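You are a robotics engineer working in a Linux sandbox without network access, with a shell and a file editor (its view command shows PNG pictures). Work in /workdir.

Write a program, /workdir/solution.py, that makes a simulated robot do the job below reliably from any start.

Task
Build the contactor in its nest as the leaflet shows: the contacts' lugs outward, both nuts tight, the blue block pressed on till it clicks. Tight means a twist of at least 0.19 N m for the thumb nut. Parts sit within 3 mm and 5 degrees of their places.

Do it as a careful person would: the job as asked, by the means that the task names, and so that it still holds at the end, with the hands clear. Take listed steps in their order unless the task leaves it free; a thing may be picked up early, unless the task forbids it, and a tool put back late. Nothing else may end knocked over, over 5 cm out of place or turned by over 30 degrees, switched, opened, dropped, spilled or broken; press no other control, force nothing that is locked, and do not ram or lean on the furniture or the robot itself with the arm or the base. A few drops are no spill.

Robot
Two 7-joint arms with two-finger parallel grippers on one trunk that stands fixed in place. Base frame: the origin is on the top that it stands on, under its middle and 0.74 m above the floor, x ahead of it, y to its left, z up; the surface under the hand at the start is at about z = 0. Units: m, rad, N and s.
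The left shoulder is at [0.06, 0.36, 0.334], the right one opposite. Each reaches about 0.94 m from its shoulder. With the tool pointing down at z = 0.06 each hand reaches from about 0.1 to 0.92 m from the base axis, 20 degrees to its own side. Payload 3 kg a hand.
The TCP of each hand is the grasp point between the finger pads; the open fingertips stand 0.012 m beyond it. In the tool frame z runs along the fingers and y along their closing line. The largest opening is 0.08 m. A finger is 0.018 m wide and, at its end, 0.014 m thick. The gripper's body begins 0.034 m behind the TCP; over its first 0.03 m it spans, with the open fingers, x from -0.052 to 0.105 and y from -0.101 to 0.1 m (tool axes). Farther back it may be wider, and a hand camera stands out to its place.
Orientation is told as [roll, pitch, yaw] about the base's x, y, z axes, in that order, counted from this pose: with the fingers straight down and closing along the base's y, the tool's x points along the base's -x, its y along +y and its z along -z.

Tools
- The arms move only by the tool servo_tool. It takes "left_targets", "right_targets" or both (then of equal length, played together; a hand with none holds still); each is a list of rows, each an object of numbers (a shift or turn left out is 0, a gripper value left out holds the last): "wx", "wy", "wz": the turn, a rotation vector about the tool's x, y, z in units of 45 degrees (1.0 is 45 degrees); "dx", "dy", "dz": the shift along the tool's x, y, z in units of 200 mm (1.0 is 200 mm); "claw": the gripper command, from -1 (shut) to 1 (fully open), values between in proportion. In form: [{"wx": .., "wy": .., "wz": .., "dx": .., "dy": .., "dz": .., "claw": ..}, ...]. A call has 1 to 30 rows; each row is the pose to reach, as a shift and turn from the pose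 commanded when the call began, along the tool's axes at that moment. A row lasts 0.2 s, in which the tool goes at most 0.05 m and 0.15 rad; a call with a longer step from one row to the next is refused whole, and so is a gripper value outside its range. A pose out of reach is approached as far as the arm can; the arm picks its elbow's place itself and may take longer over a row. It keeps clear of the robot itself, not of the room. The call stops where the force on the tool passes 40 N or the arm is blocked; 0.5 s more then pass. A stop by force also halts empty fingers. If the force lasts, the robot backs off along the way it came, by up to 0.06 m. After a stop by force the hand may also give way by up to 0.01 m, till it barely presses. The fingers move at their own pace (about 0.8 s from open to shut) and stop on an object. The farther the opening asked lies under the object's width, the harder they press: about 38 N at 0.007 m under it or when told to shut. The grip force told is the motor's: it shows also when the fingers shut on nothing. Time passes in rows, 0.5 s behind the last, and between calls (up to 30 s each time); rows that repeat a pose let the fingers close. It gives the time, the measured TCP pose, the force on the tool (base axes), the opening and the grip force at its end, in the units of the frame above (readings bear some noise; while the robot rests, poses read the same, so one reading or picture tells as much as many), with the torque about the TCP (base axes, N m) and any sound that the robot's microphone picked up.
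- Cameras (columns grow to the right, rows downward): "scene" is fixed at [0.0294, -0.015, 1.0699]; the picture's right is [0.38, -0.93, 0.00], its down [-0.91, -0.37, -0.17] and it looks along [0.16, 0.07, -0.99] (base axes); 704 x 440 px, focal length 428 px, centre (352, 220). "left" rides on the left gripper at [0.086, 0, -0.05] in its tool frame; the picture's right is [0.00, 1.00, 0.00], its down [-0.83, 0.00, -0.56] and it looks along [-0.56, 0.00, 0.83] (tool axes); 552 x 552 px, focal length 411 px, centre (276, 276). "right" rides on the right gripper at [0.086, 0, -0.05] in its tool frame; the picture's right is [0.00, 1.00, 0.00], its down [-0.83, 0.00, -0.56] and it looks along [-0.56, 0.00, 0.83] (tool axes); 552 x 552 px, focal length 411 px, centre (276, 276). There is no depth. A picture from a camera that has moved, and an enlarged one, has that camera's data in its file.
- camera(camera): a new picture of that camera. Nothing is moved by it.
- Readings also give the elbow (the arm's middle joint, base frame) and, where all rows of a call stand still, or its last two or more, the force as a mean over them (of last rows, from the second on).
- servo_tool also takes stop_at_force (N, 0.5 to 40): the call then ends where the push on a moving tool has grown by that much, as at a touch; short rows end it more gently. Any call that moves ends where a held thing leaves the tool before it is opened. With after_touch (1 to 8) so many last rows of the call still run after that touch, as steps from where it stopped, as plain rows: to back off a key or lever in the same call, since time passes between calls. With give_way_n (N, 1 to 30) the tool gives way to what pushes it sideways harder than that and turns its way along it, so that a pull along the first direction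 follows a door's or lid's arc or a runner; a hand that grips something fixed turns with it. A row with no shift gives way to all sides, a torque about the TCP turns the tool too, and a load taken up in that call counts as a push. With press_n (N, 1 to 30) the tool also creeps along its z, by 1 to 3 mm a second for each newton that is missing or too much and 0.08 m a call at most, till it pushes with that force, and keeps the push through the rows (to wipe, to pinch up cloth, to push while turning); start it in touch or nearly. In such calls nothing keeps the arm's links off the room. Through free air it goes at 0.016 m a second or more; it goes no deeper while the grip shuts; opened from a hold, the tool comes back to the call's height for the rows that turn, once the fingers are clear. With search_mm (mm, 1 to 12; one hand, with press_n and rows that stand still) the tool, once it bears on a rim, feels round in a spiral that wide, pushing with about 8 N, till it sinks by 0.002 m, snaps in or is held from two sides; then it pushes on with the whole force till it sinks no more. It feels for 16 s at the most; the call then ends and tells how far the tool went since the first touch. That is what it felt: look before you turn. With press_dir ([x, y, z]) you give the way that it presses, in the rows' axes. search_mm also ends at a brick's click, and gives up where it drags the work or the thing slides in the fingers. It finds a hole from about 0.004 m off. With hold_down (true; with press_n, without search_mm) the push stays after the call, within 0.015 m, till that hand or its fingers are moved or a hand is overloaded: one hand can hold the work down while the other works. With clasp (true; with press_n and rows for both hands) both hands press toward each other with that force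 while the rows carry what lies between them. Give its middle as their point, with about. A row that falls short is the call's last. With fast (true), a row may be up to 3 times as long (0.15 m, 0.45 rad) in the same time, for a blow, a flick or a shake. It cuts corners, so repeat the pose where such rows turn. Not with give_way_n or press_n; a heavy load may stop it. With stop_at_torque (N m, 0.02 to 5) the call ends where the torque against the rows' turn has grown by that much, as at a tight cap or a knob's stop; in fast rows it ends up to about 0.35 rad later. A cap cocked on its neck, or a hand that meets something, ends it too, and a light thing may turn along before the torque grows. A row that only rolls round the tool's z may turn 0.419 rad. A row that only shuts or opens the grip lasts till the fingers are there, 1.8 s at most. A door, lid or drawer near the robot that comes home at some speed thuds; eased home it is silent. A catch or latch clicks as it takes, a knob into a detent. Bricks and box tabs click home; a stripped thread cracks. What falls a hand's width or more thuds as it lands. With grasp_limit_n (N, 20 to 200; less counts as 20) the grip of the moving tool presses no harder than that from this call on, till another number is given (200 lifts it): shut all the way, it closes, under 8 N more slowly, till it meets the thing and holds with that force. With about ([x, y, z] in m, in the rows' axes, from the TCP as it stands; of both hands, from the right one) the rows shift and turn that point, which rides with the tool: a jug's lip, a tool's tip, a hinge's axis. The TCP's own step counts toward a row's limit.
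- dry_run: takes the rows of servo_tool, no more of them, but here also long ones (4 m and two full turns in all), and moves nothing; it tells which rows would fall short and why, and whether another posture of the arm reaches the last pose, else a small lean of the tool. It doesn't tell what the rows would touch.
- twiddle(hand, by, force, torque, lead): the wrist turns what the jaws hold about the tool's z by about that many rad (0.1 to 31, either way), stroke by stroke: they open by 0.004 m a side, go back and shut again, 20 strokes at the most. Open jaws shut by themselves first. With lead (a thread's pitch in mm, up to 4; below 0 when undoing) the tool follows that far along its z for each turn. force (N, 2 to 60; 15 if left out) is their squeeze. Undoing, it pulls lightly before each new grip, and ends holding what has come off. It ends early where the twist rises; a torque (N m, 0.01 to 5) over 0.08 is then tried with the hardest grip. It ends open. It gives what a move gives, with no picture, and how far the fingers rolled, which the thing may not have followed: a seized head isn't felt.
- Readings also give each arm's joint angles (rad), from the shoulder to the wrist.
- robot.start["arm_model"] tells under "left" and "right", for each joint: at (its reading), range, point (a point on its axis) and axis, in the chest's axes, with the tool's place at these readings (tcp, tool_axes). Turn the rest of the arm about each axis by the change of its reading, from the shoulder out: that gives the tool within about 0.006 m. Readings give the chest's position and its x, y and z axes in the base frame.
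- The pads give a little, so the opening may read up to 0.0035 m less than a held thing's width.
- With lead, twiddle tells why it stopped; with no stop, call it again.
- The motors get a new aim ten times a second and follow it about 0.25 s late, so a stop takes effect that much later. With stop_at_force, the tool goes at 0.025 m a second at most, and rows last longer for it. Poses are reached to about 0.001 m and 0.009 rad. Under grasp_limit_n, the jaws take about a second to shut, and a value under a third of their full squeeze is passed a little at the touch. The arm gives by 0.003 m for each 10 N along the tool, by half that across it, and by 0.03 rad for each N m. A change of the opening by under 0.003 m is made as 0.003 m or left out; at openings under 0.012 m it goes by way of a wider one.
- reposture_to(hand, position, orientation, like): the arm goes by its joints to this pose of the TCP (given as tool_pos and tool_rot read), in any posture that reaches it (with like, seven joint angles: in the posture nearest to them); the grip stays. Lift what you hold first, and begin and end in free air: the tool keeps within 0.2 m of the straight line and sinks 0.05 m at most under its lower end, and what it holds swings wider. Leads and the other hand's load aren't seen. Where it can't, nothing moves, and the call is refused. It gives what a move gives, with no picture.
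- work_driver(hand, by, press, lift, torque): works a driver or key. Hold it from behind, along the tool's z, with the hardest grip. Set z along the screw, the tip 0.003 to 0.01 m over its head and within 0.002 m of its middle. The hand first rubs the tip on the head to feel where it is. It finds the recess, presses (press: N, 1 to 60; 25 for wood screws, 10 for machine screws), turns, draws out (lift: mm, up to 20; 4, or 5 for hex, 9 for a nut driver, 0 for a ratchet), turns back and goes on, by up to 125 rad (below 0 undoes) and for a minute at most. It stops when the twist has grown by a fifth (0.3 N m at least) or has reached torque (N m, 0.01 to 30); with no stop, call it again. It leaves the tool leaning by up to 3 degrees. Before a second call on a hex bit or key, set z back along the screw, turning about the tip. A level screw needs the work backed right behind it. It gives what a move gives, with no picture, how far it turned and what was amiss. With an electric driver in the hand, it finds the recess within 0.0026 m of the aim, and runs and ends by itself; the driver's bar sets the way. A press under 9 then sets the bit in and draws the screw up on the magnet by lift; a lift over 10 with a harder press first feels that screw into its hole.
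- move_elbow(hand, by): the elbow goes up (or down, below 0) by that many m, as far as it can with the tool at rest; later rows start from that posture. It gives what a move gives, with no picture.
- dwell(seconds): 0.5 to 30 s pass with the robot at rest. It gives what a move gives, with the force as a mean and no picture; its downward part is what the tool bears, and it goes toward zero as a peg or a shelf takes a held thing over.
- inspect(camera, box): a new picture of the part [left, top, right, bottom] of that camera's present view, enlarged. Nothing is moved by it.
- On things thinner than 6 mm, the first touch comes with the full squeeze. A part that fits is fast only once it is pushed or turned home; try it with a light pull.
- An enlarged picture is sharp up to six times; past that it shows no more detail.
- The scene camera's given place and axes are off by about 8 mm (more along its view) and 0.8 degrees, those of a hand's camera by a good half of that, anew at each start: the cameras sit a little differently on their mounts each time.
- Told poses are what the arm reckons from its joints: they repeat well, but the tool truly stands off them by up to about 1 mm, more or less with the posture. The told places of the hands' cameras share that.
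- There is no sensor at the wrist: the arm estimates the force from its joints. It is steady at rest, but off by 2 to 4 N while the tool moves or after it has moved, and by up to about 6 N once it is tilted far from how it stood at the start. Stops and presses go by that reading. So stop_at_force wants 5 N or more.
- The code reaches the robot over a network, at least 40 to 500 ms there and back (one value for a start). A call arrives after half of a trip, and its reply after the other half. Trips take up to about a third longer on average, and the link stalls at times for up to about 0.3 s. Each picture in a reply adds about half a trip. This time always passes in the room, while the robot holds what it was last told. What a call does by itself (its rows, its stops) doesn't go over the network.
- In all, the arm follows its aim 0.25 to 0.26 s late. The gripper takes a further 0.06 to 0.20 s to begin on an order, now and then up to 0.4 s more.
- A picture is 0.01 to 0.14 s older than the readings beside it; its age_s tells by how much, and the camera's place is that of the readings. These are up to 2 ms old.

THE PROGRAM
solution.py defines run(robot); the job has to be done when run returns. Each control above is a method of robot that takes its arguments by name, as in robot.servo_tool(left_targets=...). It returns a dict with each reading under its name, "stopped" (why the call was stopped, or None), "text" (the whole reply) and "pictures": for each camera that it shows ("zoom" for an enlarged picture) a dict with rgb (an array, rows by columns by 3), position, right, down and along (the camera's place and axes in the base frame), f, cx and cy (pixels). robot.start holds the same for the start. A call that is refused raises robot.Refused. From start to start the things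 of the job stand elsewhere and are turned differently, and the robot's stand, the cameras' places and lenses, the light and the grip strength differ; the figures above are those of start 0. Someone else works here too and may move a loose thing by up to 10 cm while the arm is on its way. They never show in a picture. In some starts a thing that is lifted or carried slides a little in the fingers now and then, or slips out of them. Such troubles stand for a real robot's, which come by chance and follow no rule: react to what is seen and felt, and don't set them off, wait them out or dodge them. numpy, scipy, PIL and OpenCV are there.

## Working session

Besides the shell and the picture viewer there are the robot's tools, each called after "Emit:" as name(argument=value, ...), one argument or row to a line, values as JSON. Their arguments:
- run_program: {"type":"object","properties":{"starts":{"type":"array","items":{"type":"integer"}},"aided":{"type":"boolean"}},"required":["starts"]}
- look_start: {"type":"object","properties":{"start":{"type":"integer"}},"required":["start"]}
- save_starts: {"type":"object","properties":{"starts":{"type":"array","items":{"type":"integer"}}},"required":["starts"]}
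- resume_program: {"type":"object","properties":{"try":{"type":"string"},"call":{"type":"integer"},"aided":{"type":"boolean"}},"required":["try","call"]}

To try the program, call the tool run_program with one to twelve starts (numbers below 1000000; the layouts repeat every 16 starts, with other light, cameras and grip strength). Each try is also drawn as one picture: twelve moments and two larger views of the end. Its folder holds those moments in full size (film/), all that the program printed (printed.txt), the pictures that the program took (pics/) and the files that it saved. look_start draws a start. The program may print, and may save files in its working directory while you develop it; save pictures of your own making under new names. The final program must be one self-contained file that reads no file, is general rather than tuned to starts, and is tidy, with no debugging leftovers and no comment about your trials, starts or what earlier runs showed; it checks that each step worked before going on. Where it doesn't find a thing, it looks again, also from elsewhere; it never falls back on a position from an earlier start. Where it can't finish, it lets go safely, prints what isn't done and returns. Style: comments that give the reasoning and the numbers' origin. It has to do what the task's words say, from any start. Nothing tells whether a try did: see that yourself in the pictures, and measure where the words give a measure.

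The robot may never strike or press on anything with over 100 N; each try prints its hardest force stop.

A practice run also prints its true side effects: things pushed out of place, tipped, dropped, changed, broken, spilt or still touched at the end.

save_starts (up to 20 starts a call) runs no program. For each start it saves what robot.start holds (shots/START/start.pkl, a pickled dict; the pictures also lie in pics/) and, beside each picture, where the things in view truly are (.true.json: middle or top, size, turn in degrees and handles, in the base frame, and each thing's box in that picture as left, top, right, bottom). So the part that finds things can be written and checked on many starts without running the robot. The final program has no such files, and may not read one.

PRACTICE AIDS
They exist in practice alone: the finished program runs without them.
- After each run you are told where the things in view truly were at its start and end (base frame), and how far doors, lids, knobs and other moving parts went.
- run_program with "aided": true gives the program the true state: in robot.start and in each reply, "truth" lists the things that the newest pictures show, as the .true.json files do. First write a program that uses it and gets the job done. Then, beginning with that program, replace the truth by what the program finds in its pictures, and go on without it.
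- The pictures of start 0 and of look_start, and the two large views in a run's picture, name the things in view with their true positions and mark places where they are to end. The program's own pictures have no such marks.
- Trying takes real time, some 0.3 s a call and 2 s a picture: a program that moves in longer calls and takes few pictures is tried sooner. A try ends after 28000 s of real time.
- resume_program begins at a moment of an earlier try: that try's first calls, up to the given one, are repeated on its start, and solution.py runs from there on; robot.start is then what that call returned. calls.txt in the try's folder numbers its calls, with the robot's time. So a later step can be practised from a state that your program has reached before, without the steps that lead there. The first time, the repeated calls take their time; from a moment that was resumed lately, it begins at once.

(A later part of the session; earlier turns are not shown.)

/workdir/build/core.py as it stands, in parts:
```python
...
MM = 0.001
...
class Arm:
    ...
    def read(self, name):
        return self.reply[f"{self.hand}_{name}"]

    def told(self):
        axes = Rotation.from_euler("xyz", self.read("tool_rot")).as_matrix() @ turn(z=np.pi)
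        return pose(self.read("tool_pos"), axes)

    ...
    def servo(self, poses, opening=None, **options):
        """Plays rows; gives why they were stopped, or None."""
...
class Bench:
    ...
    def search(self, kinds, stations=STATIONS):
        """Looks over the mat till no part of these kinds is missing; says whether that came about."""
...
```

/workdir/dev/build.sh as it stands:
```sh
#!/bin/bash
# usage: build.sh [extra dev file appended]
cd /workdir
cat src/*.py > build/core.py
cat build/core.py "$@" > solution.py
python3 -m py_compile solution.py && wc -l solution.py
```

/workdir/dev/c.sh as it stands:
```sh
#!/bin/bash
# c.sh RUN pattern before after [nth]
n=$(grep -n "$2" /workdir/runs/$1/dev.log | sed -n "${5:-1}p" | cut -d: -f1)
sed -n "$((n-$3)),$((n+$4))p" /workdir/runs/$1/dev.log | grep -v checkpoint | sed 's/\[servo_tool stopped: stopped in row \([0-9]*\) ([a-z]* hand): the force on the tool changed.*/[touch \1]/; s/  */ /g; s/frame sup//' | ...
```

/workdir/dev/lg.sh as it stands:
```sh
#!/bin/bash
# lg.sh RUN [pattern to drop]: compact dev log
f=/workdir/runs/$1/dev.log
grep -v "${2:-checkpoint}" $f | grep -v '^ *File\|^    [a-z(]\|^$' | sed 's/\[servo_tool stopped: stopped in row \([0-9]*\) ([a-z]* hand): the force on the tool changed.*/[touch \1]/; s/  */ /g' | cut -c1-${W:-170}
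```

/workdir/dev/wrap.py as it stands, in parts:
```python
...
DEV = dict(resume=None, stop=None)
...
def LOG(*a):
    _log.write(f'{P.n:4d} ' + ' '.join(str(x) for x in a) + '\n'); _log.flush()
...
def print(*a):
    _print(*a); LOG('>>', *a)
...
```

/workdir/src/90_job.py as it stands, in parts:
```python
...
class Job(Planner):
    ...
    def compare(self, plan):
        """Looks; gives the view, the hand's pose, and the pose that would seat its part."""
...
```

```bash
cd /workdir && ls runs | tail -20; dev/c.sh 038_start60 "stops 11" 60 20
```

```text
034_start35
034_start36
034_start39
034_start40
034_start44
034_start46
034_start50
034_start53
035_start44
036_start44
037_start44
038_start38
038_start41
038_start42
038_start43
038_start45
038_start47
038_start48
038_start60
038_start76
 611 off 0.3 0.2 0.4 0.2 0.0 0.2  0.78 F [-1.6, 0.0, 5.0]
 611 left 0.4
 614 SITS chute -0.1 0.5 0.7 0.3 0.1 0.2 sup 0.89 0.87 0.49 0.49 0.45 pic 182
 620 PICK nut right (115,-11,0) 0d w 24.4 hand (115,-11,18) -20d -> (-58,0,108) -100d drop 0.0 rest 0 0
 622 short -2.7 0.7 2.7 0.1 0.3 -0.1 at (113,-9,68) -20d [0.909, 0.133, 0.433, 2.845, -0.286, 0.182, -1.169]
 623 short -2.5 0.7 2.6 0.1 0.3 -0.2 at (113,-9,68) -20d [0.909, 0.133, 0.435, 2.845, -0.284, 0.182, -1.171]
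 629 took -0.4 -0.5 0.8 -0.1 0.2 -0.0 z 0.7 sup 0.80 open 23.1 pic 184
 634 held -0.6 -0.5 0.8 -0.1 0.2 -0.0 sup 0.89 open 23.1 pic 185
 634 off -1.1 0.1 26.7 -0.4 0.1 0.6  0.72 F [-0.1, -0.1, -0.3]
 636 held -0.6 -0.5 0.8 -0.2 0.2 -0.0 sup 0.84 open 23.1 pic 186
 636 off -1.1 0.3 18.7 0.1 0.0 0.1  0.79 F [-0.1, 0.7, -0.2]
 638 held -0.6 -0.5 0.8 -0.2 0.2 -0.0 sup 0.84 open 23.1 pic 187
 638 off 0.5 0.3 14.5 0.1 0.0 0.1  0.78 F [-0.5, -0.1, 0.2]
 640 held -0.6 -0.5 0.7 -0.2 0.2 -0.0 sup 0.86 open 23.1 pic 188
 640 off -0.6 0.4 14.3 0.0 0.0 0.2  0.79 F [-0.3, 0.5, 0.1]
 641 [touch 5]
 642 held -0.6 -0.5 0.7 -0.2 0.2 -0.0 sup 0.91 open 23.1 pic 189
 642 off -1.0 0.6 9.8 0.0 0.0 0.1  0.79 F [-1.0, -0.3, -0.6]
 642 left 9.8
 644 held -0.6 -0.5 0.7 -0.2 0.3 -0.0 sup 0.86 open 23.1 pic 190
 644 off -1.0 -0.2 14.8 0.0 0.0 0.2  0.79 F [0.1, 0.3, -0.9]
 646 held -0.6 -0.5 0.7 -0.2 0.3 -0.0 sup 0.86 open 23.1 pic 191
 646 off 0.1 0.6 14.4 0.0 0.1 0.2  0.79 F [-0.5, 1.3, 0.8]
 647 [touch 4]
 648 held -0.6 -0.5 0.7 -0.2 0.3 -0.0 sup 0.86 open 23.1 pic 192
 648 off 0.2 0.7 10.8 0.0 0.1 0.2  0.81 F [-0.5, 1.0, 0.1]
 648 left 10.8
 650 held -0.6 -0.5 0.7 -0.2 0.3 -0.0 sup 0.82 open 23.1 pic 193
 650 off 0.1 0.8 13.9 -0.0 0.1 0.2  0.79 F [0.2, 1.2, -0.5]
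 652 held -0.6 -0.5 0.7 -0.2 0.3 -0.0 sup 0.82 open 23.1 pic 194
 652 off -1.0 -0.2 14.8 -0.0 0.1 0.1  0.80 F [-1.6, 0.3, -0.8]
 653 [touch 5]
 654 held -0.6 -0.5 0.7 -0.2 0.3 -0.0 sup 0.86 open 23.1 pic 195
 654 off -0.9 0.7 10.1 -0.0 0.1 0.1  0.79 F [-1.7, 0.6, 0.3]
 654 left 10.1
 656 held -0.6 -0.5 0.7 -0.2 0.3 -0.0 sup 0.82 open 23.1 pic 196
 656 off -0.8 0.8 14.4 -0.0 0.1 0.2  0.80 F [-0.4, 0.8, -1.3]
 658 held -0.6 -0.5 0.7 -0.2 0.4 -0.0 sup 0.85 open 23.1 pic 197
 658 off 0.1 -0.2 15.2 -0.0 0.2 0.2  0.79 F [-1.6, -0.2, -1.8]
 659 [touch 5]
 660 held -0.6 -0.5 0.7 -0.2 0.4 -0.0 sup 0.84 open 23.1 pic 198
 660 off 0.3 -0.1 10.7 -0.0 0.1 0.2  0.80 F [1.5, 0.4, 1.2]
 660 left 10.7
 662 held -0.6 -0.5 0.7 -0.2 0.4 -0.0 sup 0.87 open 23.1 pic 199
 662 off 0.2 -0.2 13.9 -0.0 0.1 0.2  0.81 F [0.7, 0.2, -0.6]
 664 held -0.6 -0.5 0.7 -0.2 0.4 -0.0 sup 0.86 open 23.1 pic 200
 664 off -0.8 -0.1 14.7 -0.0 0.2 0.1  0.81 F [0.1, 0.7, -0.8]
 665 [touch 5]
 666 held -0.6 -0.5 0.7 -0.2 0.4 -0.0 sup 0.85 open 23.1 pic 201
 666 off -0.7 -0.6 10.7 -0.0 0.2 0.2  0.81 F [-0.5, 0.2, -0.5]
 666 left 10.7
 668 held -0.6 -0.5 0.7 -0.2 0.4 -0.0 sup 0.87 open 23.1 pic 202
 668 off -0.7 -0.5 14.7 -0.1 0.2 0.2  0.80 F [0.2, 0.0, -0.2]
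 670 held -0.7 -0.5 0.7 -0.2 0.4 -0.0 sup 0.85 open 23.1 pic 203
 670 off 0.2 0.4 14.2 -0.0 0.1 0.1  0.78 F [0.4, -0.3, -0.9]
 671 [touch 4]
 672 held -0.7 -0.5 0.7 -0.2 0.4 -0.0 sup 0.88 open 23.1 pic 204
 672 off 0.3 0.5 10.7 -0.0 0.1 0.2  0.80 F [-0.1, 0.2, 0.3]
 672 left 10.7
 673 >> Setback: the nut stops 11 mm over its seat
 673 RECOVER at (302,91,139) -30d gripping True
 678 held -0.6 -0.5 0.8 -0.3 0.5 -0.0 sup 0.89 open 23.1 pic 205
 680 [touch 5]
 684 PICK nut right (420,140,0) 0d w 24.4 hand (420,140,18) -0d -> (58,0,108) -100d drop 0.0 rest 0 0
 691 took -0.6 -0.3 -0.2 -0.2 -0.2 0.0 z 0.9 sup 0.79 open 24.0 pic 208
 695 poor reg 0.54 pic 209
 695 held -0.8 -0.3 -0.2 -0.2 -0.1 0.0 sup 0.81 open 24.0 pic 209
 695 off -1.3 -1.6 26.4 -0.0 -0.2 0.4  0.54 F [0.8, -1.4, 0.2]
 697 held -0.8 -0.3 -0.3 -0.2 -0.1 0.0 sup 0.81 open 24.0 pic 210
 697 off -0.5 -0.3 19.5 -0.0 -0.2 -0.1  0.76 F [-0.4, -0.8, 0.5]
 699 held -0.8 -0.3 -0.3 -0.2 0.0 -0.0 sup 0.84 open 24.0 pic 211
 699 off -0.4 -0.3 14.7 -0.1 -0.1 -0.0  0.76 F [-1.5, -0.3, -0.3]
 700 [touch 6]
 701 held -0.9 -0.3 -0.3 -0.2 0.1 -0.0 sup 0.85 open 24.0 pic 212
 701 off -0.5 0.1 10.3 -0.1 -0.1 -0.0  0.79 F [-1.4, 1.1, -0.5]
 701 left 10.3
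 703 held -1.0 -0.3 -0.4 -0.2 0.1 -0.0 sup 0.84 open 24.0 pic 213
 703 off -0.4 0.1 14.3 -0.1 -0.0 -0.0  0.78 F [-0.7, 0.5, -2.1]
 704 [touch 5]
```

```bash
cd /workdir && dev/c.sh 038_start41 "stops 32" 60 20; python3 dev/t_bias.py '038' | tail -40
```

```text
 493 off -0.5 0.0 2.6 -0.1 -0.0 -0.1  0.77 F [0.1, 0.8, 0.7]
 493 left 2.6
 496 SITS bridge 0.4 -0.2 0.1 0.4 0.6 -0.3 sup 0.92 0.58 0.46 0.47 0.43 pic 152
 497 PICK chute left (423,185,0) 167d w 49.9 hand (423,185,34) 167d -> (0,0,76) 0d drop 0.0 rest 0 0
 504 took 0.1 0.1 0.7 0.2 -0.1 0.0 z 0.6 sup 0.90 open 49.5 pic 154
 508 held 0.0 0.1 0.7 0.2 -0.2 -0.0 sup 0.79 open 49.5 pic 155
 508 off -0.4 -1.9 59.9 0.4 0.1 0.2  0.74 F [-0.1, 0.8, 0.0]
 510 held 0.0 0.1 0.7 0.2 -0.3 -0.0 sup 0.78 open 49.5 pic 156
 510 off -1.0 -0.4 51.1 -0.1 0.3 0.2  0.86 F [-1.0, 0.7, 0.0]
 512 held 0.0 0.1 0.7 0.2 -0.3 -0.0 sup 0.79 open 49.5 pic 157
 512 off -0.1 -0.8 46.7 -0.2 -0.1 0.2  0.82 F [-0.8, 0.2, 0.1]
 514 held 0.0 0.1 0.7 0.2 -0.3 -0.0 sup 0.80 open 49.5 pic 158
 514 off -0.7 0.7 46.0 -0.3 -0.2 0.1  0.86 F [-0.7, 0.0, 0.0]
 516 held 0.0 0.1 0.7 0.2 -0.3 -0.0 sup 0.81 open 49.5 pic 159
 516 off 0.8 -0.6 46.7 0.2 -0.4 0.1  0.81 F [-1.2, -0.1, 0.3]
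 518 [touch 11]
 519 held 0.0 0.1 0.7 0.2 -0.3 -0.0 sup 0.76 open 49.5 pic 160
 519 off -0.6 0.4 32.9 0.3 0.1 0.1  0.78 F [-0.4, 0.6, 2.0]
 519 left 32.9
 521 held 0.0 0.1 0.7 0.2 -0.3 -0.0 sup 0.82 open 49.5 pic 161
 521 off -0.1 0.9 46.1 0.4 0.1 0.1  0.80 F [0.1, 0.5, -1.2]
 523 held 0.0 0.1 0.7 0.2 -0.3 -0.0 sup 0.79 open 49.5 pic 162
 523 off -0.6 -0.3 47.1 -0.0 0.3 0.0  0.81 F [0.2, 0.6, -0.8]
 524 [touch 12]
 525 held 0.0 0.1 0.7 0.2 -0.3 -0.0 sup 0.77 open 49.5 pic 163
 525 off -0.7 -0.5 32.9 -0.0 0.1 0.1  0.77 F [-0.2, 0.2, 1.9]
 525 left 32.9
 527 held 0.0 0.1 0.7 0.2 -0.3 -0.0 sup 0.79 open 49.5 pic 164
 527 off -0.1 -0.0 45.9 -0.3 -0.3 -0.0  0.85 F [0.3, 0.6, -1.5]
 529 held 0.1 0.1 0.7 0.2 -0.3 -0.0 sup 0.80 open 49.5 pic 165
 529 off -1.2 0.1 46.9 0.3 0.4 -0.0  0.83 F [-0.6, 0.3, -1.5]
 530 [touch 11]
 531 held 0.0 0.1 0.7 0.2 -0.4 -0.0 sup 0.75 open 49.5 pic 166
 531 off -0.6 0.0 33.1 0.2 0.2 0.0  0.78 F [0.2, 1.1, 1.4]
 531 left 33.1
 533 held 0.0 0.1 0.7 0.2 -0.4 -0.0 sup 0.75 open 49.5 pic 167
 533 off -1.6 0.3 46.5 0.2 0.3 -0.0  0.82 F [0.7, 0.8, -1.4]
 535 held 0.0 0.1 0.7 0.2 -0.4 -0.0 sup 0.77 open 49.5 pic 168
 535 off 1.0 -0.6 46.4 0.0 -0.2 -0.0  0.80 F [0.4, -0.1, -1.3]
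 536 [touch 10]
 537 held 0.0 0.1 0.7 0.2 -0.3 -0.0 sup 0.79 open 49.5 pic 169
 537 off 0.9 -0.3 32.9 0.0 0.1 0.1  0.75 F [0.8, -0.6, 1.2]
 537 left 32.9
 539 held 0.0 0.1 0.7 0.2 -0.2 -0.0 sup 0.80 open 49.5 pic 170
 539 off 1.2 0.1 47.7 0.1 -0.0 0.0  0.79 F [0.8, 0.3, -0.5]
 541 held 0.0 0.1 0.7 0.2 -0.2 -0.0 sup 0.79 open 49.5 pic 171
 541 off -0.1 -0.4 46.4 0.0 0.0 -0.0  0.81 F [0.7, 0.3, 0.1]
 542 [touch 4]
 543 held 0.0 0.1 0.7 0.2 -0.2 -0.0 sup 0.77 open 49.5 pic 172
 543 off -0.7 -1.0 43.6 0.1 0.0 0.0  0.83 F [-0.4, 0.3, 1.2]
 543 left 43.6
 545 held 0.0 0.1 0.7 0.2 -0.3 -0.0 sup 0.79 open 49.5 pic 173
 545 off -0.6 -1.0 46.0 0.1 -0.0 0.0  0.82 F [0.2, 0.0, -0.2]
 547 held 0.0 0.1 0.7 0.2 -0.2 -0.0 sup 0.80 open 49.5 pic 174
 547 off 0.1 0.8 46.8 0.1 -0.0 -0.0  0.82 F [0.7, -0.4, -0.2]
 548 [touch 13]
 549 held -0.1 0.1 0.8 0.2 -1.7 -0.1 sup 0.70 open 49.5 pic 175
 549 off 0.7 0.8 32.0 0.0 -1.9 0.0  0.71 F [0.1, -0.4, 0.5]
 549 left 32.0
 550 >> Setback: the chute stops 32 mm over its seat
 550 RECOVER at (299,-51,155) 90d gripping True
 555 held -0.1 0.1 0.8 0.2 -1.8 0.0 sup 0.91 open 49.5 pic 176
 557 [touch 5]
 561 PICK chute left (380,180,1) -180d w 49.9 hand (380,180,35) 0d -> (0,0,76) 180d drop 0.0 rest 0 0
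 569 took 0.2 0.1 0.9 0.0 0.1 -0.2 z 0.5 sup 0.92 open 49.5 pic 179
 573 held 0.3 0.1 0.9 0.1 0.2 -0.2 sup 0.75 open 49.5 pic 180
 573 off -0.4 0.1 58.5 0.1 0.1 -0.7  0.82 F [0.0, 0.3, -0.1]
 575 held 0.3 0.1 0.9 0.1 0.2 -0.2 sup 0.78 open 49.5 pic 181
 575 off 0.7 0.8 51.3 -0.0 -0.4 -0.2  0.81 F [-0.5, 0.6, -0.1]
 577 held 0.3 0.1 0.9 0.1 0.2 -0.2 sup 0.76 open 49.5 pic 182
 577 off 1.0 -0.4 47.1 0.1 0.0 -0.2  0.79 F [0.4, 0.6, -0.2]
 579 held 0.3 0.1 0.9 0.1 0.2 -0.2 sup 0.76 open 49.5 pic 183
 579 off 0.0 1.0 46.5 0.0 0.1 -0.2  0.76 F [-0.7, -0.3, -0.5]
 581 held 0.3 0.1 0.9 0.1 0.2 -0.2 sup 0.75 open 49.5 pic 184
 581 off -0.4 0.4 47.0 -0.0 0.1 -0.3  0.79 F [-0.5, -0.3, -1.0]
 583 [touch 10]
 584 held 0.3 0.1 0.9 0.2 0.2 -0.2 sup 0.75 open 49.5 pic 185
 584 off 0.6 -0.2 33.5 -0.0 -0.0 0.2  0.78 F [-0.5, 0.0, 0.6]
 584 left 33.5

coil ok 9 [-0.53  0.08] [0.19 0.21] fail 0  
spring ok 9 [-0.22  0.17] [0.37 0.39] fail 0  
carrier ok 9 [-0.19  0.04] [0.23 0.37] fail 2 [-0.65  0.  ] (-0.9,-0.2) (-0.4,0.2)
rail ok 18 [-0.31 -0.07] [0.43 0.32] fail 0  
contact ok 54 [-0.24 -0.  ] [0.38 0.31] fail 0  
bridge ok 28 [-0.3   0.01] [0.31 0.41] fail 4 [ 0.05 -0.38] (-0.0,-0.1) (0.3,-0.4) (-0.2,-0.4) (0.1,-0.6)
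chute ok 9 [-0.01 -0.07] [0.42 0.32] fail 15 [-0.29 -0.18] (0.8,-0.6) (-0.6,-0.3) (-1.2,0.1) (1.0,-0.6) (-0.1,-0.4) (0.1,0.8) (0.4,-0.4) (0.1,-0.4) (-0.8,-0.5) (-0.2,-0.4) (0.1,-0.5) (-1.0,0.7) (-0.6,0.3) (-0.7,0.0) (-1.6,-0.5)
nut ok 18 [-0.46  0.05] [0.5  0.38] fail 11 [-0.2   0.05] (0.3,0.2) (0.3,0.2) (0.2,0.2) (-0.7,0.2) (-0.1,0.6) (-0.9,-0.5) (0.2,-0.2) (-0.7,-0.4) (0.1,0.4) (-0.4,-0.3) (-0.4,0.1)
block ok 9 [-0.38  0.13] [0.48 0.31] fail 2 [0.   0.25] (-0.4,0.5) (0.4,-0.0)
coil 9 sits-held [0.01 0.09 0.51] [0.17 0.11 0.26] held off [-0.32  0.   -0.01] [0.37 0.43 0.14]
spring 9 sits-held [ 0.26 -0.16  0.16] [0.83 0.31 0.43] held off [-0.61 -0.03  0.  ] [0.59 0.26 0.45]
carrier 9 sits-held [0.08 0.12 0.4 ] [0.15 0.12 0.16] held off [-0.28 -0.09 -0.02] [0.22 0.35 0.06]
rail 18 sits-held [ 0.21  0.04 -0.03] [0.24 0.25 0.09] held off [-0.31  0.06  0.05] [0.23 0.39 0.2 ]
chute 9 sits-held [ 0.09 -0.04  0.11] [0.12 0.13 0.2 ] held off [-0.17 -0.06  0.57] [0.45 0.32 0.24]
block 9 sits-held [-0.13  0.01 -1.2 ] [0.44 0.23 0.36] held off [-0.7   0.19  0.93] [0.24 0.18 0.34]
```

```bash
cd /workdir; cat dev/t_bias.py; cat dev/wrap.py
```

```text
import glob,re,collections,numpy as np,sys
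A=collections.defaultdict(list); S=collections.defaultdict(list)
for f in sorted(glob.glob(f'runs/{sys.argv[1]}_*/dev.log')):
    kind=None; offs=[]; start=None
    for l in open(f):
        w=l.split()
        if len(w)>2 and w[1]=='PICK':
            kind=w[2]; offs=[]; start=None; m=re.findall(r'\) (-?\d+)d',l); rel=np.radians(int(m[1])-int(m[0])); R=np.array([[np.cos(rel),np.sin(rel)],[-np.sin(rel),np.cos(rel)]]); last=None
        if len(w)>2 and w[1]=='off':
            o=[float(x) for x in w[2:8]]; offs.append(o)
        if len(w)==3 and w[1]=='left':
            entry=dict(coil=34,spring=6,carrier=5,rail=8,contact=12,bridge=11.5,chute=44,nut=12,block=7)[kind]
            o=[o for o in offs[:-1] if o[2]>entry+0.8]
            good=float(w[2])<dict(nut=7,block=2.5,contact=3.6,bridge=5).get(kind,1.5)
            if o: A[kind].append([*(R@o[-1][:2]),good])
            last=offs[-1] if good else None; offs=[]
        if len(w)>2 and w[1]=='SITS' and last and kind not in('nut','contact','bridge'):
            s=[float(x) for x in w[3:9]]; S[kind].append([*(R@(np.array(s[:2])-last[:2])),s[2]-last[2],*(R@np.array(last[:2])),last[2]]); last=None
for k,v in A.items():
    v=np.array(v); g=v[:,2]>0
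    print(k,'ok',g.sum(),np.round(v[g,:2].mean(0),2),np.round(v[g,:2].std(0),2),'fail',(~g).sum(),np.round(v[~g,:2].mean(0),2) if (~g).any() else '',' '.join('(%.1f,%.1f)'%tuple(x[:2]) for x in v[~g]))
for k,v in S.items():
    v=np.array(v); print(k,len(v),'sits-held',np.round(v[:,:3].mean(0),2),np.round(v[:,:3].std(0),2),'held off',np.round(v[:,3:].mean(0),2),np.round(v[:,3:].std(0),2))


# ======================= DEV WRAPPER (not part of the final program) =======================
import pickle, time, traceback, os, sys
DEV = dict(resume=None, stop=None)
class Proxy:
    def __init__(s, r): s._r = r; s.n = 0; s.start = r.start; s.Refused = r.Refused; s.pics = 2
    def __getattr__(s, k):
        f = getattr(s._r, k)
        def g(**kw):
            s.n += 1
            r = f(**kw)
            if k in ('camera', 'inspect'): s.pics += 1
            if r.get('stopped'): LOG(f'   [{k} stopped: {r["stopped"][:400 if "limit" in r["stopped"] else 90]}]')
            for key in r:
                if 'sound' in key.lower() or 'hear' in key.lower(): LOG('   [sound]', key, r[key])
            if k == 'servo_tool' and 'out of reach' in r['text']: LOG('   [reach]', [l for l in r['text'].splitlines() if 'out of reach' in l][0][40:200])
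            if k == 'dry_run':
                bad = [v for kk, v in r.items() if 'fall short' in kk]
                if bad: LOG('   [dry]', str(bad[0])[:95])
            return r
        return g
P = None; _log = None; REC = []
def LOG(*a):
    _log.write(f'{P.n:4d} ' + ' '.join(str(x) for x in a) + '\n'); _log.flush()
_print = print
def print(*a):
    _print(*a); LOG('>>', *a)
def f6(T): return ' '.join(f'{v:.1f}' for v in untwist(T) / spread(1, 1, 1, 1, 1, 1))
def p3(T): return f'({T[0,3]*1e3:.0f},{T[1,3]*1e3:.0f},{T[2,3]*1e3:.0f}) {yaw_of(T)/DEG:.0f}d' + (f' tilt {tilt_of(T)/DEG:.0f}' if tilt_of(T) > 0.03 else '')
def hook(cls, name, after=None, before=None):
    f = getattr(cls, name)
    def g(self, *a, **k):
        if before: before(self, *a, **k)
        r = f(self, *a, **k)
        if after: after(self, r, *a, **k)
        return r
    setattr(cls, name, g)
def rec(job, view, extra=(), tag=''):
    REC.append(dict(call=view.call, pic=view.pic, hand=view.arm.hand, T=view.T, tag=tag, opening=view.arm.opening, fingers=view.fingers[0].T,
                    things=[(t.kind, t.T) for t in [*extra, *job.fixed, *job.loose]], n=len(extra)))
def _v(arm, view, *a): view.call = P.n; view.pic = P.pics
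hook(Arm, 'view', _v)
hook(Bench, 'gauge', lambda j, r, arm: LOG('gauge', arm.hand, f6(arm.mount), 'frame', f6(j.frame.T), 'nest', f6(inv(j.frame.T) @ j.nest.T)))
hook(Bench, 'take_stock', lambda j, r: LOG('stock', 'leaflet', p3(j.leaflet.T), 'missing', dict(j.missing()), len(j.loose), [(t.kind, p3(t.T)) for t in j.loose]))
def _n0(j, view, *a): j._before = list(j.loose)
def _n1(j, r, view, *a):
    for t in j._before:
        if t not in j.loose: LOG('   gone', t.kind, p3(t.T), 'pic', view.pic)
    for t in j.loose:
        if t not in j._before: LOG('   new', t.kind, p3(t.T), 'rest', t.rest(), 'pic', view.pic)
    rec(j, view, tag='note')
hook(Bench, 'note', _n1, _n0)
_imp = imprint_of
def imprint_of(view, part, others):
    LOG('   took', f6(inv(view.arm.seen(view)) @ part.T @ JOB.plan.grip.T), 'z %.1f sup %.2f open %.1f pic %d' % (part.T[2, 3] * 1e3, support(view, part, others), view.arm.opening, view.pic)); rec(JOB, view, [part], 'held')
    return _imp(view, part, others)
def _held(j, part, view):
    LOG('   held', f6(j.inside @ j.plan.grip.T), 'sup %.2f open %.1f pic %d' % (support(view, part, j.assembly), view.arm.opening, view.pic)); rec(j, view, [part], 'held')
hook(Job, 'held', _held)
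hook(Bench, 'register', lambda j, r, view, held=(): (rec(j, view, held, 'reg'), setattr(j, '_sup', r), r < 0.6 and LOG('   poor reg %.2f pic %d' % (r, view.pic))))
hook(Job, 'compare', lambda j, r, plan: LOG('      off', f6(inv(r[2] @ j.inside) @ r[1] @ j.inside), 'frame sup %.2f' % j._sup, 'F', plan.arm.read('wrist_force')))
hook(Job, 'approach', before=lambda j, p: LOG('PICK', p.part.kind, p.arm.hand, p3(p.part.T), 'w', p.grip.width, 'hand', p3(p.part.T @ p.grip.T), '->',
     p3(inv(j.frame.T) @ p.target) if p.drop is not None else 'MAT ' + p3(p.target), 'drop', p.drop, 'rest', p.part.rest(), p.grip.rest))
def checkpoint(j, *a):
    if j.plan: return
    state = dict(arms=[{k: v for k, v in a.__dict__.items() if k != 'robot'} for a in j.arms], 
                 **{k: [{kk: vv for kk, vv in t.__dict__.items() if kk != 'shape'} for t in (getattr(j, k) if k in ('loose', 'placed') else [getattr(j, k)])] for k in ('frame', 'nest', 'leaflet', 'loose', 'placed')})
    for a in state['arms']: a['reply'] = {k: v for k, v in a['reply'].items() if k != 'pictures'}
    os.makedirs('state', exist_ok=True); pickle.dump(state, open(f'state/{P.n}.pkl', 'wb')); LOG('checkpoint', 'cpu %.0f' % time.process_time())
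    if DEV['stop'] and DEV['stop'](j): raise SystemExit
hook(Job, 'next_plan', before=checkpoint)
def _sits(j, r, plan, view, heights):
    T = max(r, key=rating_of)[1] if len(heights) > 5 else r[0][1]
    LOG('   SITS', plan.part.kind, f6(inv(plan.target) @ T), 'sup', *('%.2f' % s for s, _ in r), 'pic', view.pic); rec(j, view, [Thing(plan.part.kind, T)], 'sits')
_cal = calibrated
def calibrated(views, stand):
    r = _cal(views, stand); LOG('   calibrated', len(views), *('%.2f' % support(v, stand) for v in views)); return r
hook(Job, 'sight', lambda j, r, view, part: r or LOG('   not sighted', part.kind, 'pic', view.pic))
hook(Job, 'sitting', _sits)
hook(Job, 'lower', lambda j, r, plan, goal: LOG('   left %.1f' % (r * 1e3)))
hook(Arm, 'servo', lambda a, r, poses, *k, **kw: (r == 'it fell short' or not r and a.miss(a.aim) > 3.5 and not kw.get('press_n')) and LOG('   short', f6(inv(poses[-1]) @ a.told()), 'at', p3(a.told()), a.read('joint angles')))
hook(Job, 'recover', before=lambda j: LOG('RECOVER at', p3(j.plan.arm.aim), 'gripping', j.gripping()))
hook(Bench, 'reconsider', lambda j, r, view, part: LOG('   reconsider', part.kind, 'rest', part.rest(), 'pic', view.pic))
hook(Arm, 'screw', lambda a, r, *k: LOG('   screw', k, r, a.reply.get('fingers rolled'), 'z %.1f' % (a.aim[2, 3] * 1e3)))
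_fp = find_propped
def find_propped(views, kind, point, known):
    t = time.process_time(); s, part = r = _fp(views, kind, point, known)
    LOG('   HUNT', kind, np.round(point * 1e3), 'sup %.2f' % s, part and p3(part.T), part and 'rest %d slant %.0f' % (part.rest(), tilt_of(part.stance()) / DEG), 'pics', [v.pic for v in views], 'cpu %.0f' % (time.process_time() - t))
    for v in views: rec(JOB, v, [part], 'hunt'); REC[-1].update(kind=kind, point=point, group=views[0].pic, sure=s)
    pickle.dump(REC, open('rec.pkl', 'wb'))
    return r
def restore(j, state):
    for a, d in zip(j.arms, state['arms']): a.__dict__.update(d)
    def thing(d):
        t = Thing(d['kind'], d['T']); t.__dict__.update(d); return t
    for k in ('frame', 'nest', 'leaflet'): setattr(j, k, thing(state[k][0]))
    for k in ('loose', 'placed'): setattr(j, k, [thing(d) for d in state[k]])
def run(robot):
    global P, _log, JOB
    P = Proxy(robot); _log = open('dev.log', 'w'); t0 = time.time()
    if DEV['resume']:
        P.start = pickle.load(open('/workdir/shots/0/start.pkl', 'rb'))
    job = JOB = Job(P)
    if DEV['resume']: restore(job, pickle.load(open(DEV['resume'], 'rb')))
    try:
        try: job.work(); print('BUILT')
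        except Trouble as t: print('NOT FINISHED', t)
        job.withdraw()
    except SystemExit: pass
    except Exception: print(''.join(l for l in traceback.format_exc().splitlines(True)[-14:] if '~~' not in l and 'f(self' not in l and ', in g' not in l))
    pickle.dump(REC, open('rec.pkl', 'wb')); LOG('END real %.0f cpu %.0f' % (time.time() - t0, time.process_time()))
```

```bash
cd /workdir && for r in runs/03[2348]_*; do python3 - "$r" <<'E'
import sys,re
r=sys.argv[1]
try: L=open(r+'/dev.log').read().split('\n')
except: sys.exit()
kind=None; out={}
for i,l in enumerate(L):
    m=re.search(r'PICK (\w+)',l)
    if m: kind=m.group(1)
    m=re.match(r'\s*\d+ left (-?[\d.]+)',l)
    if m and kind in('chute','nut'): out.setdefault(kind,[]).append(m.group(1))
print(r[5:], out)
E
done
```

```text
032_start16 {}
032_start20 {}
032_start22 {}
032_start23 {}
032_start25 {}
032_start26 {}
032_start27 {}
032_start34 {}
032_start37 {}
033_start0 {}
033_start10 {}
033_start11 {}
033_start3 {}
033_start6 {}
033_start9 {}
034_start33 {}
034_start35 {}
034_start36 {}
034_start39 {}
034_start40 {}
034_start44 {}
034_start46 {}
034_start50 {}
034_start53 {}
038_start38 {}
038_start41 {}
038_start42 {}
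038_start43 {}
038_start45 {}
038_start47 {}
038_start48 {}
038_start60 {}
038_start76 {}
```

```bash
cd /workdir && cat > dev/t_left.py <<'E'
import sys,re,glob
for r in sorted(glob.glob('runs/'+sys.argv[1]+'_*')):
    try: L=open(r+'/dev.log').read().split('\n')
    except: continue
    kind=None; out={}
    for i,l in enumerate(L):
        m=re.search(r'PICK (\w+)',l)
        if m: kind=m.group(1)
        m=re.match(r'\s*\d+\s+left (-?[\d.]+)',l)
        if m and kind in sys.argv[2:]: out.setdefault(kind,[]).append(m.group(1))
    print(r[5:], *(k+': '+' '.join(v)+' |' for k,v in out.items()))
E
python3 dev/t_left.py '03[12348]' chute nut
```

```text
032_start16 chute: 0.3 | nut: 4.8 4.6 |
032_start20 chute: 0.5 | nut: 9.9 4.2 5.0 |
032_start22 chute: 0.4 | nut: 11.5 4.8 4.9 |
032_start23
032_start25 chute: 0.6 | nut: 4.7 5.0 |
032_start26 chute: 33.1 1.2 | nut: 5.1 4.8 |
032_start27 chute: 0.3 | nut: 5.1 5.3 |
032_start34
032_start37 chute: 0.3 | nut: 5.0 10.9 10.8 10.8 4.2 |
033_start0
033_start10
033_start11 chute: 0.4 | nut: 5.3 11.0 10.1 10.7 4.1 |
033_start3
033_start6
033_start9
034_start33 chute: 0.4 | nut: 4.8 5.2 |
034_start35 chute: 32.9 32.8 32.9 1.2 | nut: 4.7 4.6 |
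034_start36 chute: 0.6 | nut: 4.8 5.3 |
034_start39 chute: 0.8 | nut: 5.2 4.6 |
034_start40 chute: 1.2 | nut: 4.6 5.2 |
034_start44
034_start46 chute: 1.3 | nut: 4.2 4.6 |
034_start50 chute: 0.4 | nut: 4.8 5.2 |
034_start53 chute: 32.4 29.5 33.2 33.0 32.2 0.5 | nut: 5.3 4.6 |
038_start38 chute: 0.7 | nut: 5.1 5.2 |
038_start41 chute: 32.9 32.9 33.1 32.9 43.6 32.0 33.5 33.4 43.3 0.8 | nut: 4.5 5.3 |
038_start42 chute: 33.1 33.1 43.9 1.1 | nut: 11.5 4.9 4.3 |
038_start43 chute: 32.5 32.9 43.2 0.6 | nut: 4.8 4.4 |
038_start45 chute: 0.4 | nut: 4.5 5.9 |
038_start47 chute: 0.4 | nut: 10.7 10.7 4.0 4.6 |
038_start48 chute: 0.4 | nut: 4.1 4.2 |
038_start60 chute: 0.4 | nut: 9.8 10.8 10.1 10.7 10.7 10.7 10.3 10.1 3.5 4.7 |
038_start76 chute: 0.3 | nut: 4.9 4.3 |
```

```bash
cd /workdir && cat dev/opt_res.py; echo ------; cat dev/opt_dry.py; echo -----; cat dev/st.py; ls runs/038_start41/state | sort -n | tr '\n' ' '; grep -n "search_mm" -r dev runs/*/printed.txt | head; sed -n 515,522p runs/038_start41/calls.txt | cut -c1-300
```

```text
DEV['resume']='/workdir/runs/034_start44/state/512.pkl'
DEV['stop']=lambda j: P.n>5
def _txt(a, r, poses, *k, **kw):
    LOG('  servo', len(poses), kw, p3(a.told()), 'want', p3(poses[-1]), 'F', a.read('wrist_force'), 'T', a.read('ft_torque'), 'q', a.read('joint angles'), 'el', a.read('elbow'))
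    if r: LOG(a.reply['text'][:900])
hook(Arm, 'servo', _txt)
------

DEV['resume']='/workdir/runs/034_start44/state/512.pkl'
def work(j):
    part=min((p for p in j.loose if p.kind=='bridge'),key=lambda p:norm(p.T[:2,3]))
    relief=j.relief(); out=[]
    for arm in j.arms:
        j.clear_for(arm); j.park(arm)
        for line,side,lean,cant in itertools.product((0,90),BOTH,(-55,-40,-30,-15,0,15,27),(-25,-12,0,12,25)):
            H=part.T@flat(0,0,0,(line+90*side)*DEG)@pose((0,0,0.019),turn(x=cant*DEG)@turn(y=lean*DEG))
            hov=raised(H,0.045); st=max(arm.strain([H,hov]))
            if off_pillars(np.array([H]),BULK)[0]<-0.02: continue
            way=relief.route(arm,arm.aim,hov); routed=way is not None
            if not routed:
                mid=flat(0.25,0.1*arm.side,0.25,np.pi); way=[mid,mid,raised(hov,0.1),hov]; rows=[mid,raised(hov,0.1),hov,H]
            else: rows=[*thinned(way),H]
            try: r=j.robot.dry_run(**arm.rows(rows))
            except j.robot.Refused as e: r={'x fall short':str(e)}
            bad=[v for k,v in r.items() if 'fall short' in k]
            out.append(dict(arm=arm.hand,line=line,side=side,lean=lean,cant=cant,H=H,strain=st,routed=routed,bad=str(bad[0]) if bad else None,n=len(rows)))
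    pickle.dump(out,open('dry.pkl','wb'))
    raise SystemExit
Job.work=work
-----
# loads a checkpoint into a Job without a robot
exec(open('/workdir/dev/h.py').read())
class Fake:
    class Refused(Exception): pass
    start=pickle.load(open('/workdir/shots/0/start.pkl','rb'))
def state(run,call):
    j=Job(Fake()); s=pickle.load(open(f'/workdir/runs/{run}/state/{call}.pkl','rb'))
    for a,d in zip(j.arms,s['arms']): a.__dict__.update(d)
    def thing(d):
        t=Thing(d['kind'],d['T']); t.__dict__.update(d); return t
    for k in ('frame','nest','leaflet'): setattr(j,k,thing(s[k][0]))
    for k in ('loose','placed'): setattr(j,k,[thing(d) for d in s[k]])
    return j
62.pkl 80.pkl 104.pkl 125.pkl 146.pkl 171.pkl 196.pkl 218.pkl 242.pkl 263.pkl 290.pkl 313.pkl 336.pkl 359.pkl 390.pkl 417.pkl 440.pkl 473.pkl 496.pkl 560.pkl 606.pkl 656.pkl 692.pkl 515 669.2 s servo_tool
516 669.5 s camera
517 670.9 s servo_tool
518 673.7 s servo_tool
519 673.9 s camera
520 675.7 s servo_tool
521 675.9 s camera
522 677.3 s servo_tool
```

```bash
cd /workdir && cp -r src /tmp/src_038 && ls runs/038_start60/state | sort -n | tr '\n' ' '; cat > dev/opt_srch.py <<'E'

DEV['resume']=RESUME
DEV['stop']=lambda j: sum(p.kind=='nut' for p in j.placed)>=NUTS
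_lower = Job.lower
def lower(j, plan, goal):
    left = _lower(j, plan, goal); arm = plan.arm
    if plan.part.kind in ('chute', 'nut') and left > 7 * MM:
        for k in range(2):
            t = arm.reply['time']
            arm.servo([arm.aim] * 3, press_n=8, search_mm=2); arm.aim = arm.told()
            LOG('SEARCH', arm.reply['time'] - t, arm.reply['stopped'], {k: v for k, v in arm.reply.items() if not any(w in k for w in ('left_', 'right_', 'pictures', 'text', 'chest'))}, arm.read('wrist_force'))
            view, now, wanted = j.compare(plan)
            left = (now @ j.inside - wanted @ j.inside)[2, 3]; LOG('   left %.1f after search' % (left * 1e3))
            if left < 7 * MM: break
    return left
Job.lower = lower
E
echo "RESUME='/workdir/runs/038_start41/state/496.pkl'; NUTS=0.0+1" > /tmp/o.py; dev/build.sh dev/wrap.py /tmp/o.py dev/opt_srch.py
```

```text
62.pkl 93.pkl 114.pkl 138.pkl 163.pkl 187.pkl 218.pkl 237.pkl 260.pkl 282.pkl 312.pkl 333.pkl 354.pkl 382.pkl 404.pkl 429.pkl 462.pkl 494.pkl 517.pkl 547.pkl 593.pkl 614.pkl 683.pkl 727.pkl 797.pkl 2418 solution.py
```

Emit:
resume_program(
  try="038_start41",
  call=496,
)

```text
start 41: the program ran to its end; ended at 919 s after 61 calls; force stops 0; side effects: none; picture: runs/039_start41/film.png
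truly, at the start (base frame, m): magnet coil middle [0.457, -0.114, 0.014], turned -99.0 degrees; return spring middle [0.362, -0.184, 0.007], turned 97.0 degrees; contact carrier middle [0.259, 0.202, 0.02], turned -38.0 degrees; contact bridge middle [0.34, 0.059, 0.006], turned -120.0 degrees; contact bridge middle [0.305, -0.23, 0.006], turned -115.0 degrees; contact bridge middle [0.211, -0.243, 0.006], turned 21.0 degrees; terminal rail middle [0.138, 0.201, 0.011], turned 87.0 degrees; fixed contact middle [0.127, -0.032, 0.01], turned 90.0 degrees; fixed contact middle [0.172, 0.051, 0.01], turned 178.0 degrees; terminal rail middle [0.335, 0.329, 0.011], turned 19.0 degrees; fixed contact middle [0.356, -0.297, 0.01], turned -168.0 degrees; fixed contact middle [0.173, -0.113, 0.01], turned 16.0 degrees; fixed contact middle [0.416, 0.0, 0.01], turned -81.0 degrees; arc chute middle [0.421, 0.185, 0.02], turned -13.0 degrees; thumb nut middle [0.13, -0.144, 0.007], turned 175.0 degrees; thumb nut middle [0.248, -0.322, 0.007], turned 82.0 degrees
truly, at the end (base frame, m): contact carrier middle [0.3, -0.049, 0.074], turned -90.0 degrees; contact bridge middle [0.299, -0.08, 0.089], turned -90.0 degrees; contact bridge middle [0.3, -0.019, 0.089], turned -90.0 degrees; contact bridge middle [0.3, -0.049, 0.089], turned 89.0 degrees; terminal rail middle [0.27, -0.05, 0.077], turned 90.0 degrees; fixed contact middle [0.331, -0.079, 0.085], turned 90.0 degrees; fixed contact middle [0.331, -0.02, 0.086], turned 89.0 degrees; fixed contact middle [0.331, -0.05, 0.085], turned 90.0 degrees; terminal rail middle [0.33, -0.05, 0.077], turned 90.0 degrees; fixed contact middle [0.268, -0.08, 0.086], turned -91.0 degrees; fixed contact middle [0.269, -0.02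, 0.086], turned -91.0 degrees; fixed contact middle [0.269, -0.05, 0.086], turned -91.0 degrees; arc chute middle [0.299, -0.05, 0.095], turned -90.0 degrees; thumb nut middle [0.13, -0.144, 0.007], turned 175.0 degrees; thumb nut middle [0.3, -0.108, 0.115], turned 37.0 degrees; auxiliary block middle [0.348, -0.427, 0.013], turned -165.0 degrees
```

```bash
cd /workdir && W=330 dev/lg.sh 039_start41 | head -90
```

```text
 1 PICK chute left (423,185,0) 167d w 49.9 hand (423,185,34) 167d -> (0,0,76) 0d drop 0.0 rest 0 0
 8 took 0.3 0.1 0.3 -0.2 -0.1 -0.1 z 0.5 sup 0.91 open 49.5 pic 4
 12 held 0.3 0.1 0.3 -0.2 -0.1 -0.2 sup 0.83 open 49.5 pic 5
 12 off 0.9 -0.8 59.3 -0.1 0.5 -0.3 frame sup 0.77 F [-0.4, 0.4, -0.7]
 14 held 0.3 0.1 0.3 -0.2 -0.2 -0.1 sup 0.86 open 49.5 pic 6
 14 off 0.2 -1.0 51.7 -0.2 -0.0 0.2 frame sup 0.79 F [0.2, 0.2, -0.7]
 16 held 0.3 0.1 0.3 -0.2 -0.2 -0.1 sup 0.85 open 49.5 pic 7
 16 off 0.8 0.3 46.8 -0.2 -0.1 0.1 frame sup 0.78 F [0.0, 0.1, -0.2]
 18 held 0.3 0.1 0.3 -0.2 -0.2 -0.1 sup 0.84 open 49.5 pic 8
 18 off -0.8 0.3 45.8 -0.2 -0.1 0.1 frame sup 0.83 F [0.1, 0.4, -0.6]
 19 [touch 3]
 20 held 0.3 0.1 0.3 -0.2 -0.2 -0.1 sup 0.85 open 49.5 pic 9
 20 off -0.7 0.1 43.5 -0.3 -0.1 0.2 frame sup 0.85 F [0.3, 0.8, -0.4]
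 20 left 43.5
 21 [servo_tool stopped: stopped in row 3 (left hand): it sank and bears again, or is held from two sides; the comm]
 21 SEARCH 6.399999999999977 stopped in row 3 (left hand): it sank and bears again, or is held from two sides; the commanded pose is now the measured one {'stopped': 'stopped in row 3 (left hand): it sank and bears again, or is held from two sides; the commanded pose is now the measured one', 'time': 674.9, "left joints allow a 
 22 held 0.3 0.1 0.3 -0.2 0.1 -0.1 sup 0.87 open 49.5 pic 10
 22 off 0.1 0.6 0.5 0.1 0.0 -0.1 frame sup 0.79 F [0.3, 0.7, 1.6]
 22 left 0.5 after search
 25 SITS chute 0.1 0.6 0.8 0.1 0.0 -0.1 sup 0.90 0.89 0.50 0.50 0.45 pic 11
 26 PICK nut left (249,-323,0) -0d w 24.4 hand (249,-323,18) 20d -> (-58,-0,108) -80d drop 0.0 rest 0 0
 34 took -0.4 0.0 0.5 0.4 -0.0 -0.0 z 0.5 sup 0.97 open 23.8 pic 13
 39 held -0.6 0.0 0.5 0.4 -0.0 -0.0 sup 0.94 open 23.8 pic 14
 39 off -0.1 0.1 25.6 -0.1 0.1 0.1 frame sup 0.70 F [-0.1, -0.5, 2.4]
 41 held -0.6 0.0 0.4 0.4 -0.0 -0.0 sup 0.95 open 23.8 pic 15
 41 off -0.0 0.1 18.7 -0.1 0.0 0.1 frame sup 0.77 F [0.5, -0.1, 2.0]
 43 held -0.7 0.0 0.4 0.4 0.0 0.0 sup 0.96 open 23.8 pic 16
 43 off -0.4 -0.1 14.2 -0.1 0.1 0.1 frame sup 0.79 F [0.6, -0.1, 1.8]
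 44 [touch 8]
 45 held -0.8 0.0 0.5 0.4 0.0 0.0 sup 0.95 open 23.8 pic 17
 45 off -0.6 -0.1 4.7 -0.0 0.0 -0.0 frame sup 0.80 F [-0.8, -0.5, 2.0]
 45 left 4.7
 46 screw (31, 0.08, 15) False 15.027 z 128.5
 47 SITS nut 0.3 0.6 2.9 0.1 -0.2 -0.0 sup 0.33 0.33 0.91 0.90 0.90 0.88 0.58 pic 18
 49 screw (31, 0.08, 15) False 15.708 z 125.9
 50 SITS nut -0.3 -0.7 1.8 -0.5 0.1 -0.0 sup 0.87 0.88 0.90 0.88 0.56 0.27 0.24 pic 19
 52 [twiddle stopped: the twist at the wrist rose to the torque asked for]
 52 screw (31, 0.08, 15) True 6.824 z 127.1
 53 SITS nut 0.0 0.3 1.0 0.1 -0.3 0.0 sup 0.95 0.97 0.96 0.85 0.26 0.25 0.21 pic 20
 55 [twiddle stopped: the twist at the wrist rose to the torque asked for]
 55 screw (2, 0.3, 60) True 1.1 z 126.9
 56 SITS nut -0.4 -0.3 0.2 -0.0 0.1 0.0 sup 0.97 0.97 0.95 0.36 0.35 0.27 0.22 pic 21
 58 [twiddle stopped: the twist at the wrist rose to the torque asked for]
 58 screw (2, 0.3, 60) True 0.017 z 126.7
 61 SITS nut -0.3 -0.2 0.2 0.0 0.6 -0.0 sup 0.97 0.81 0.24 0.34 0.33 pic 22
 61 END real 337 cpu 8
```

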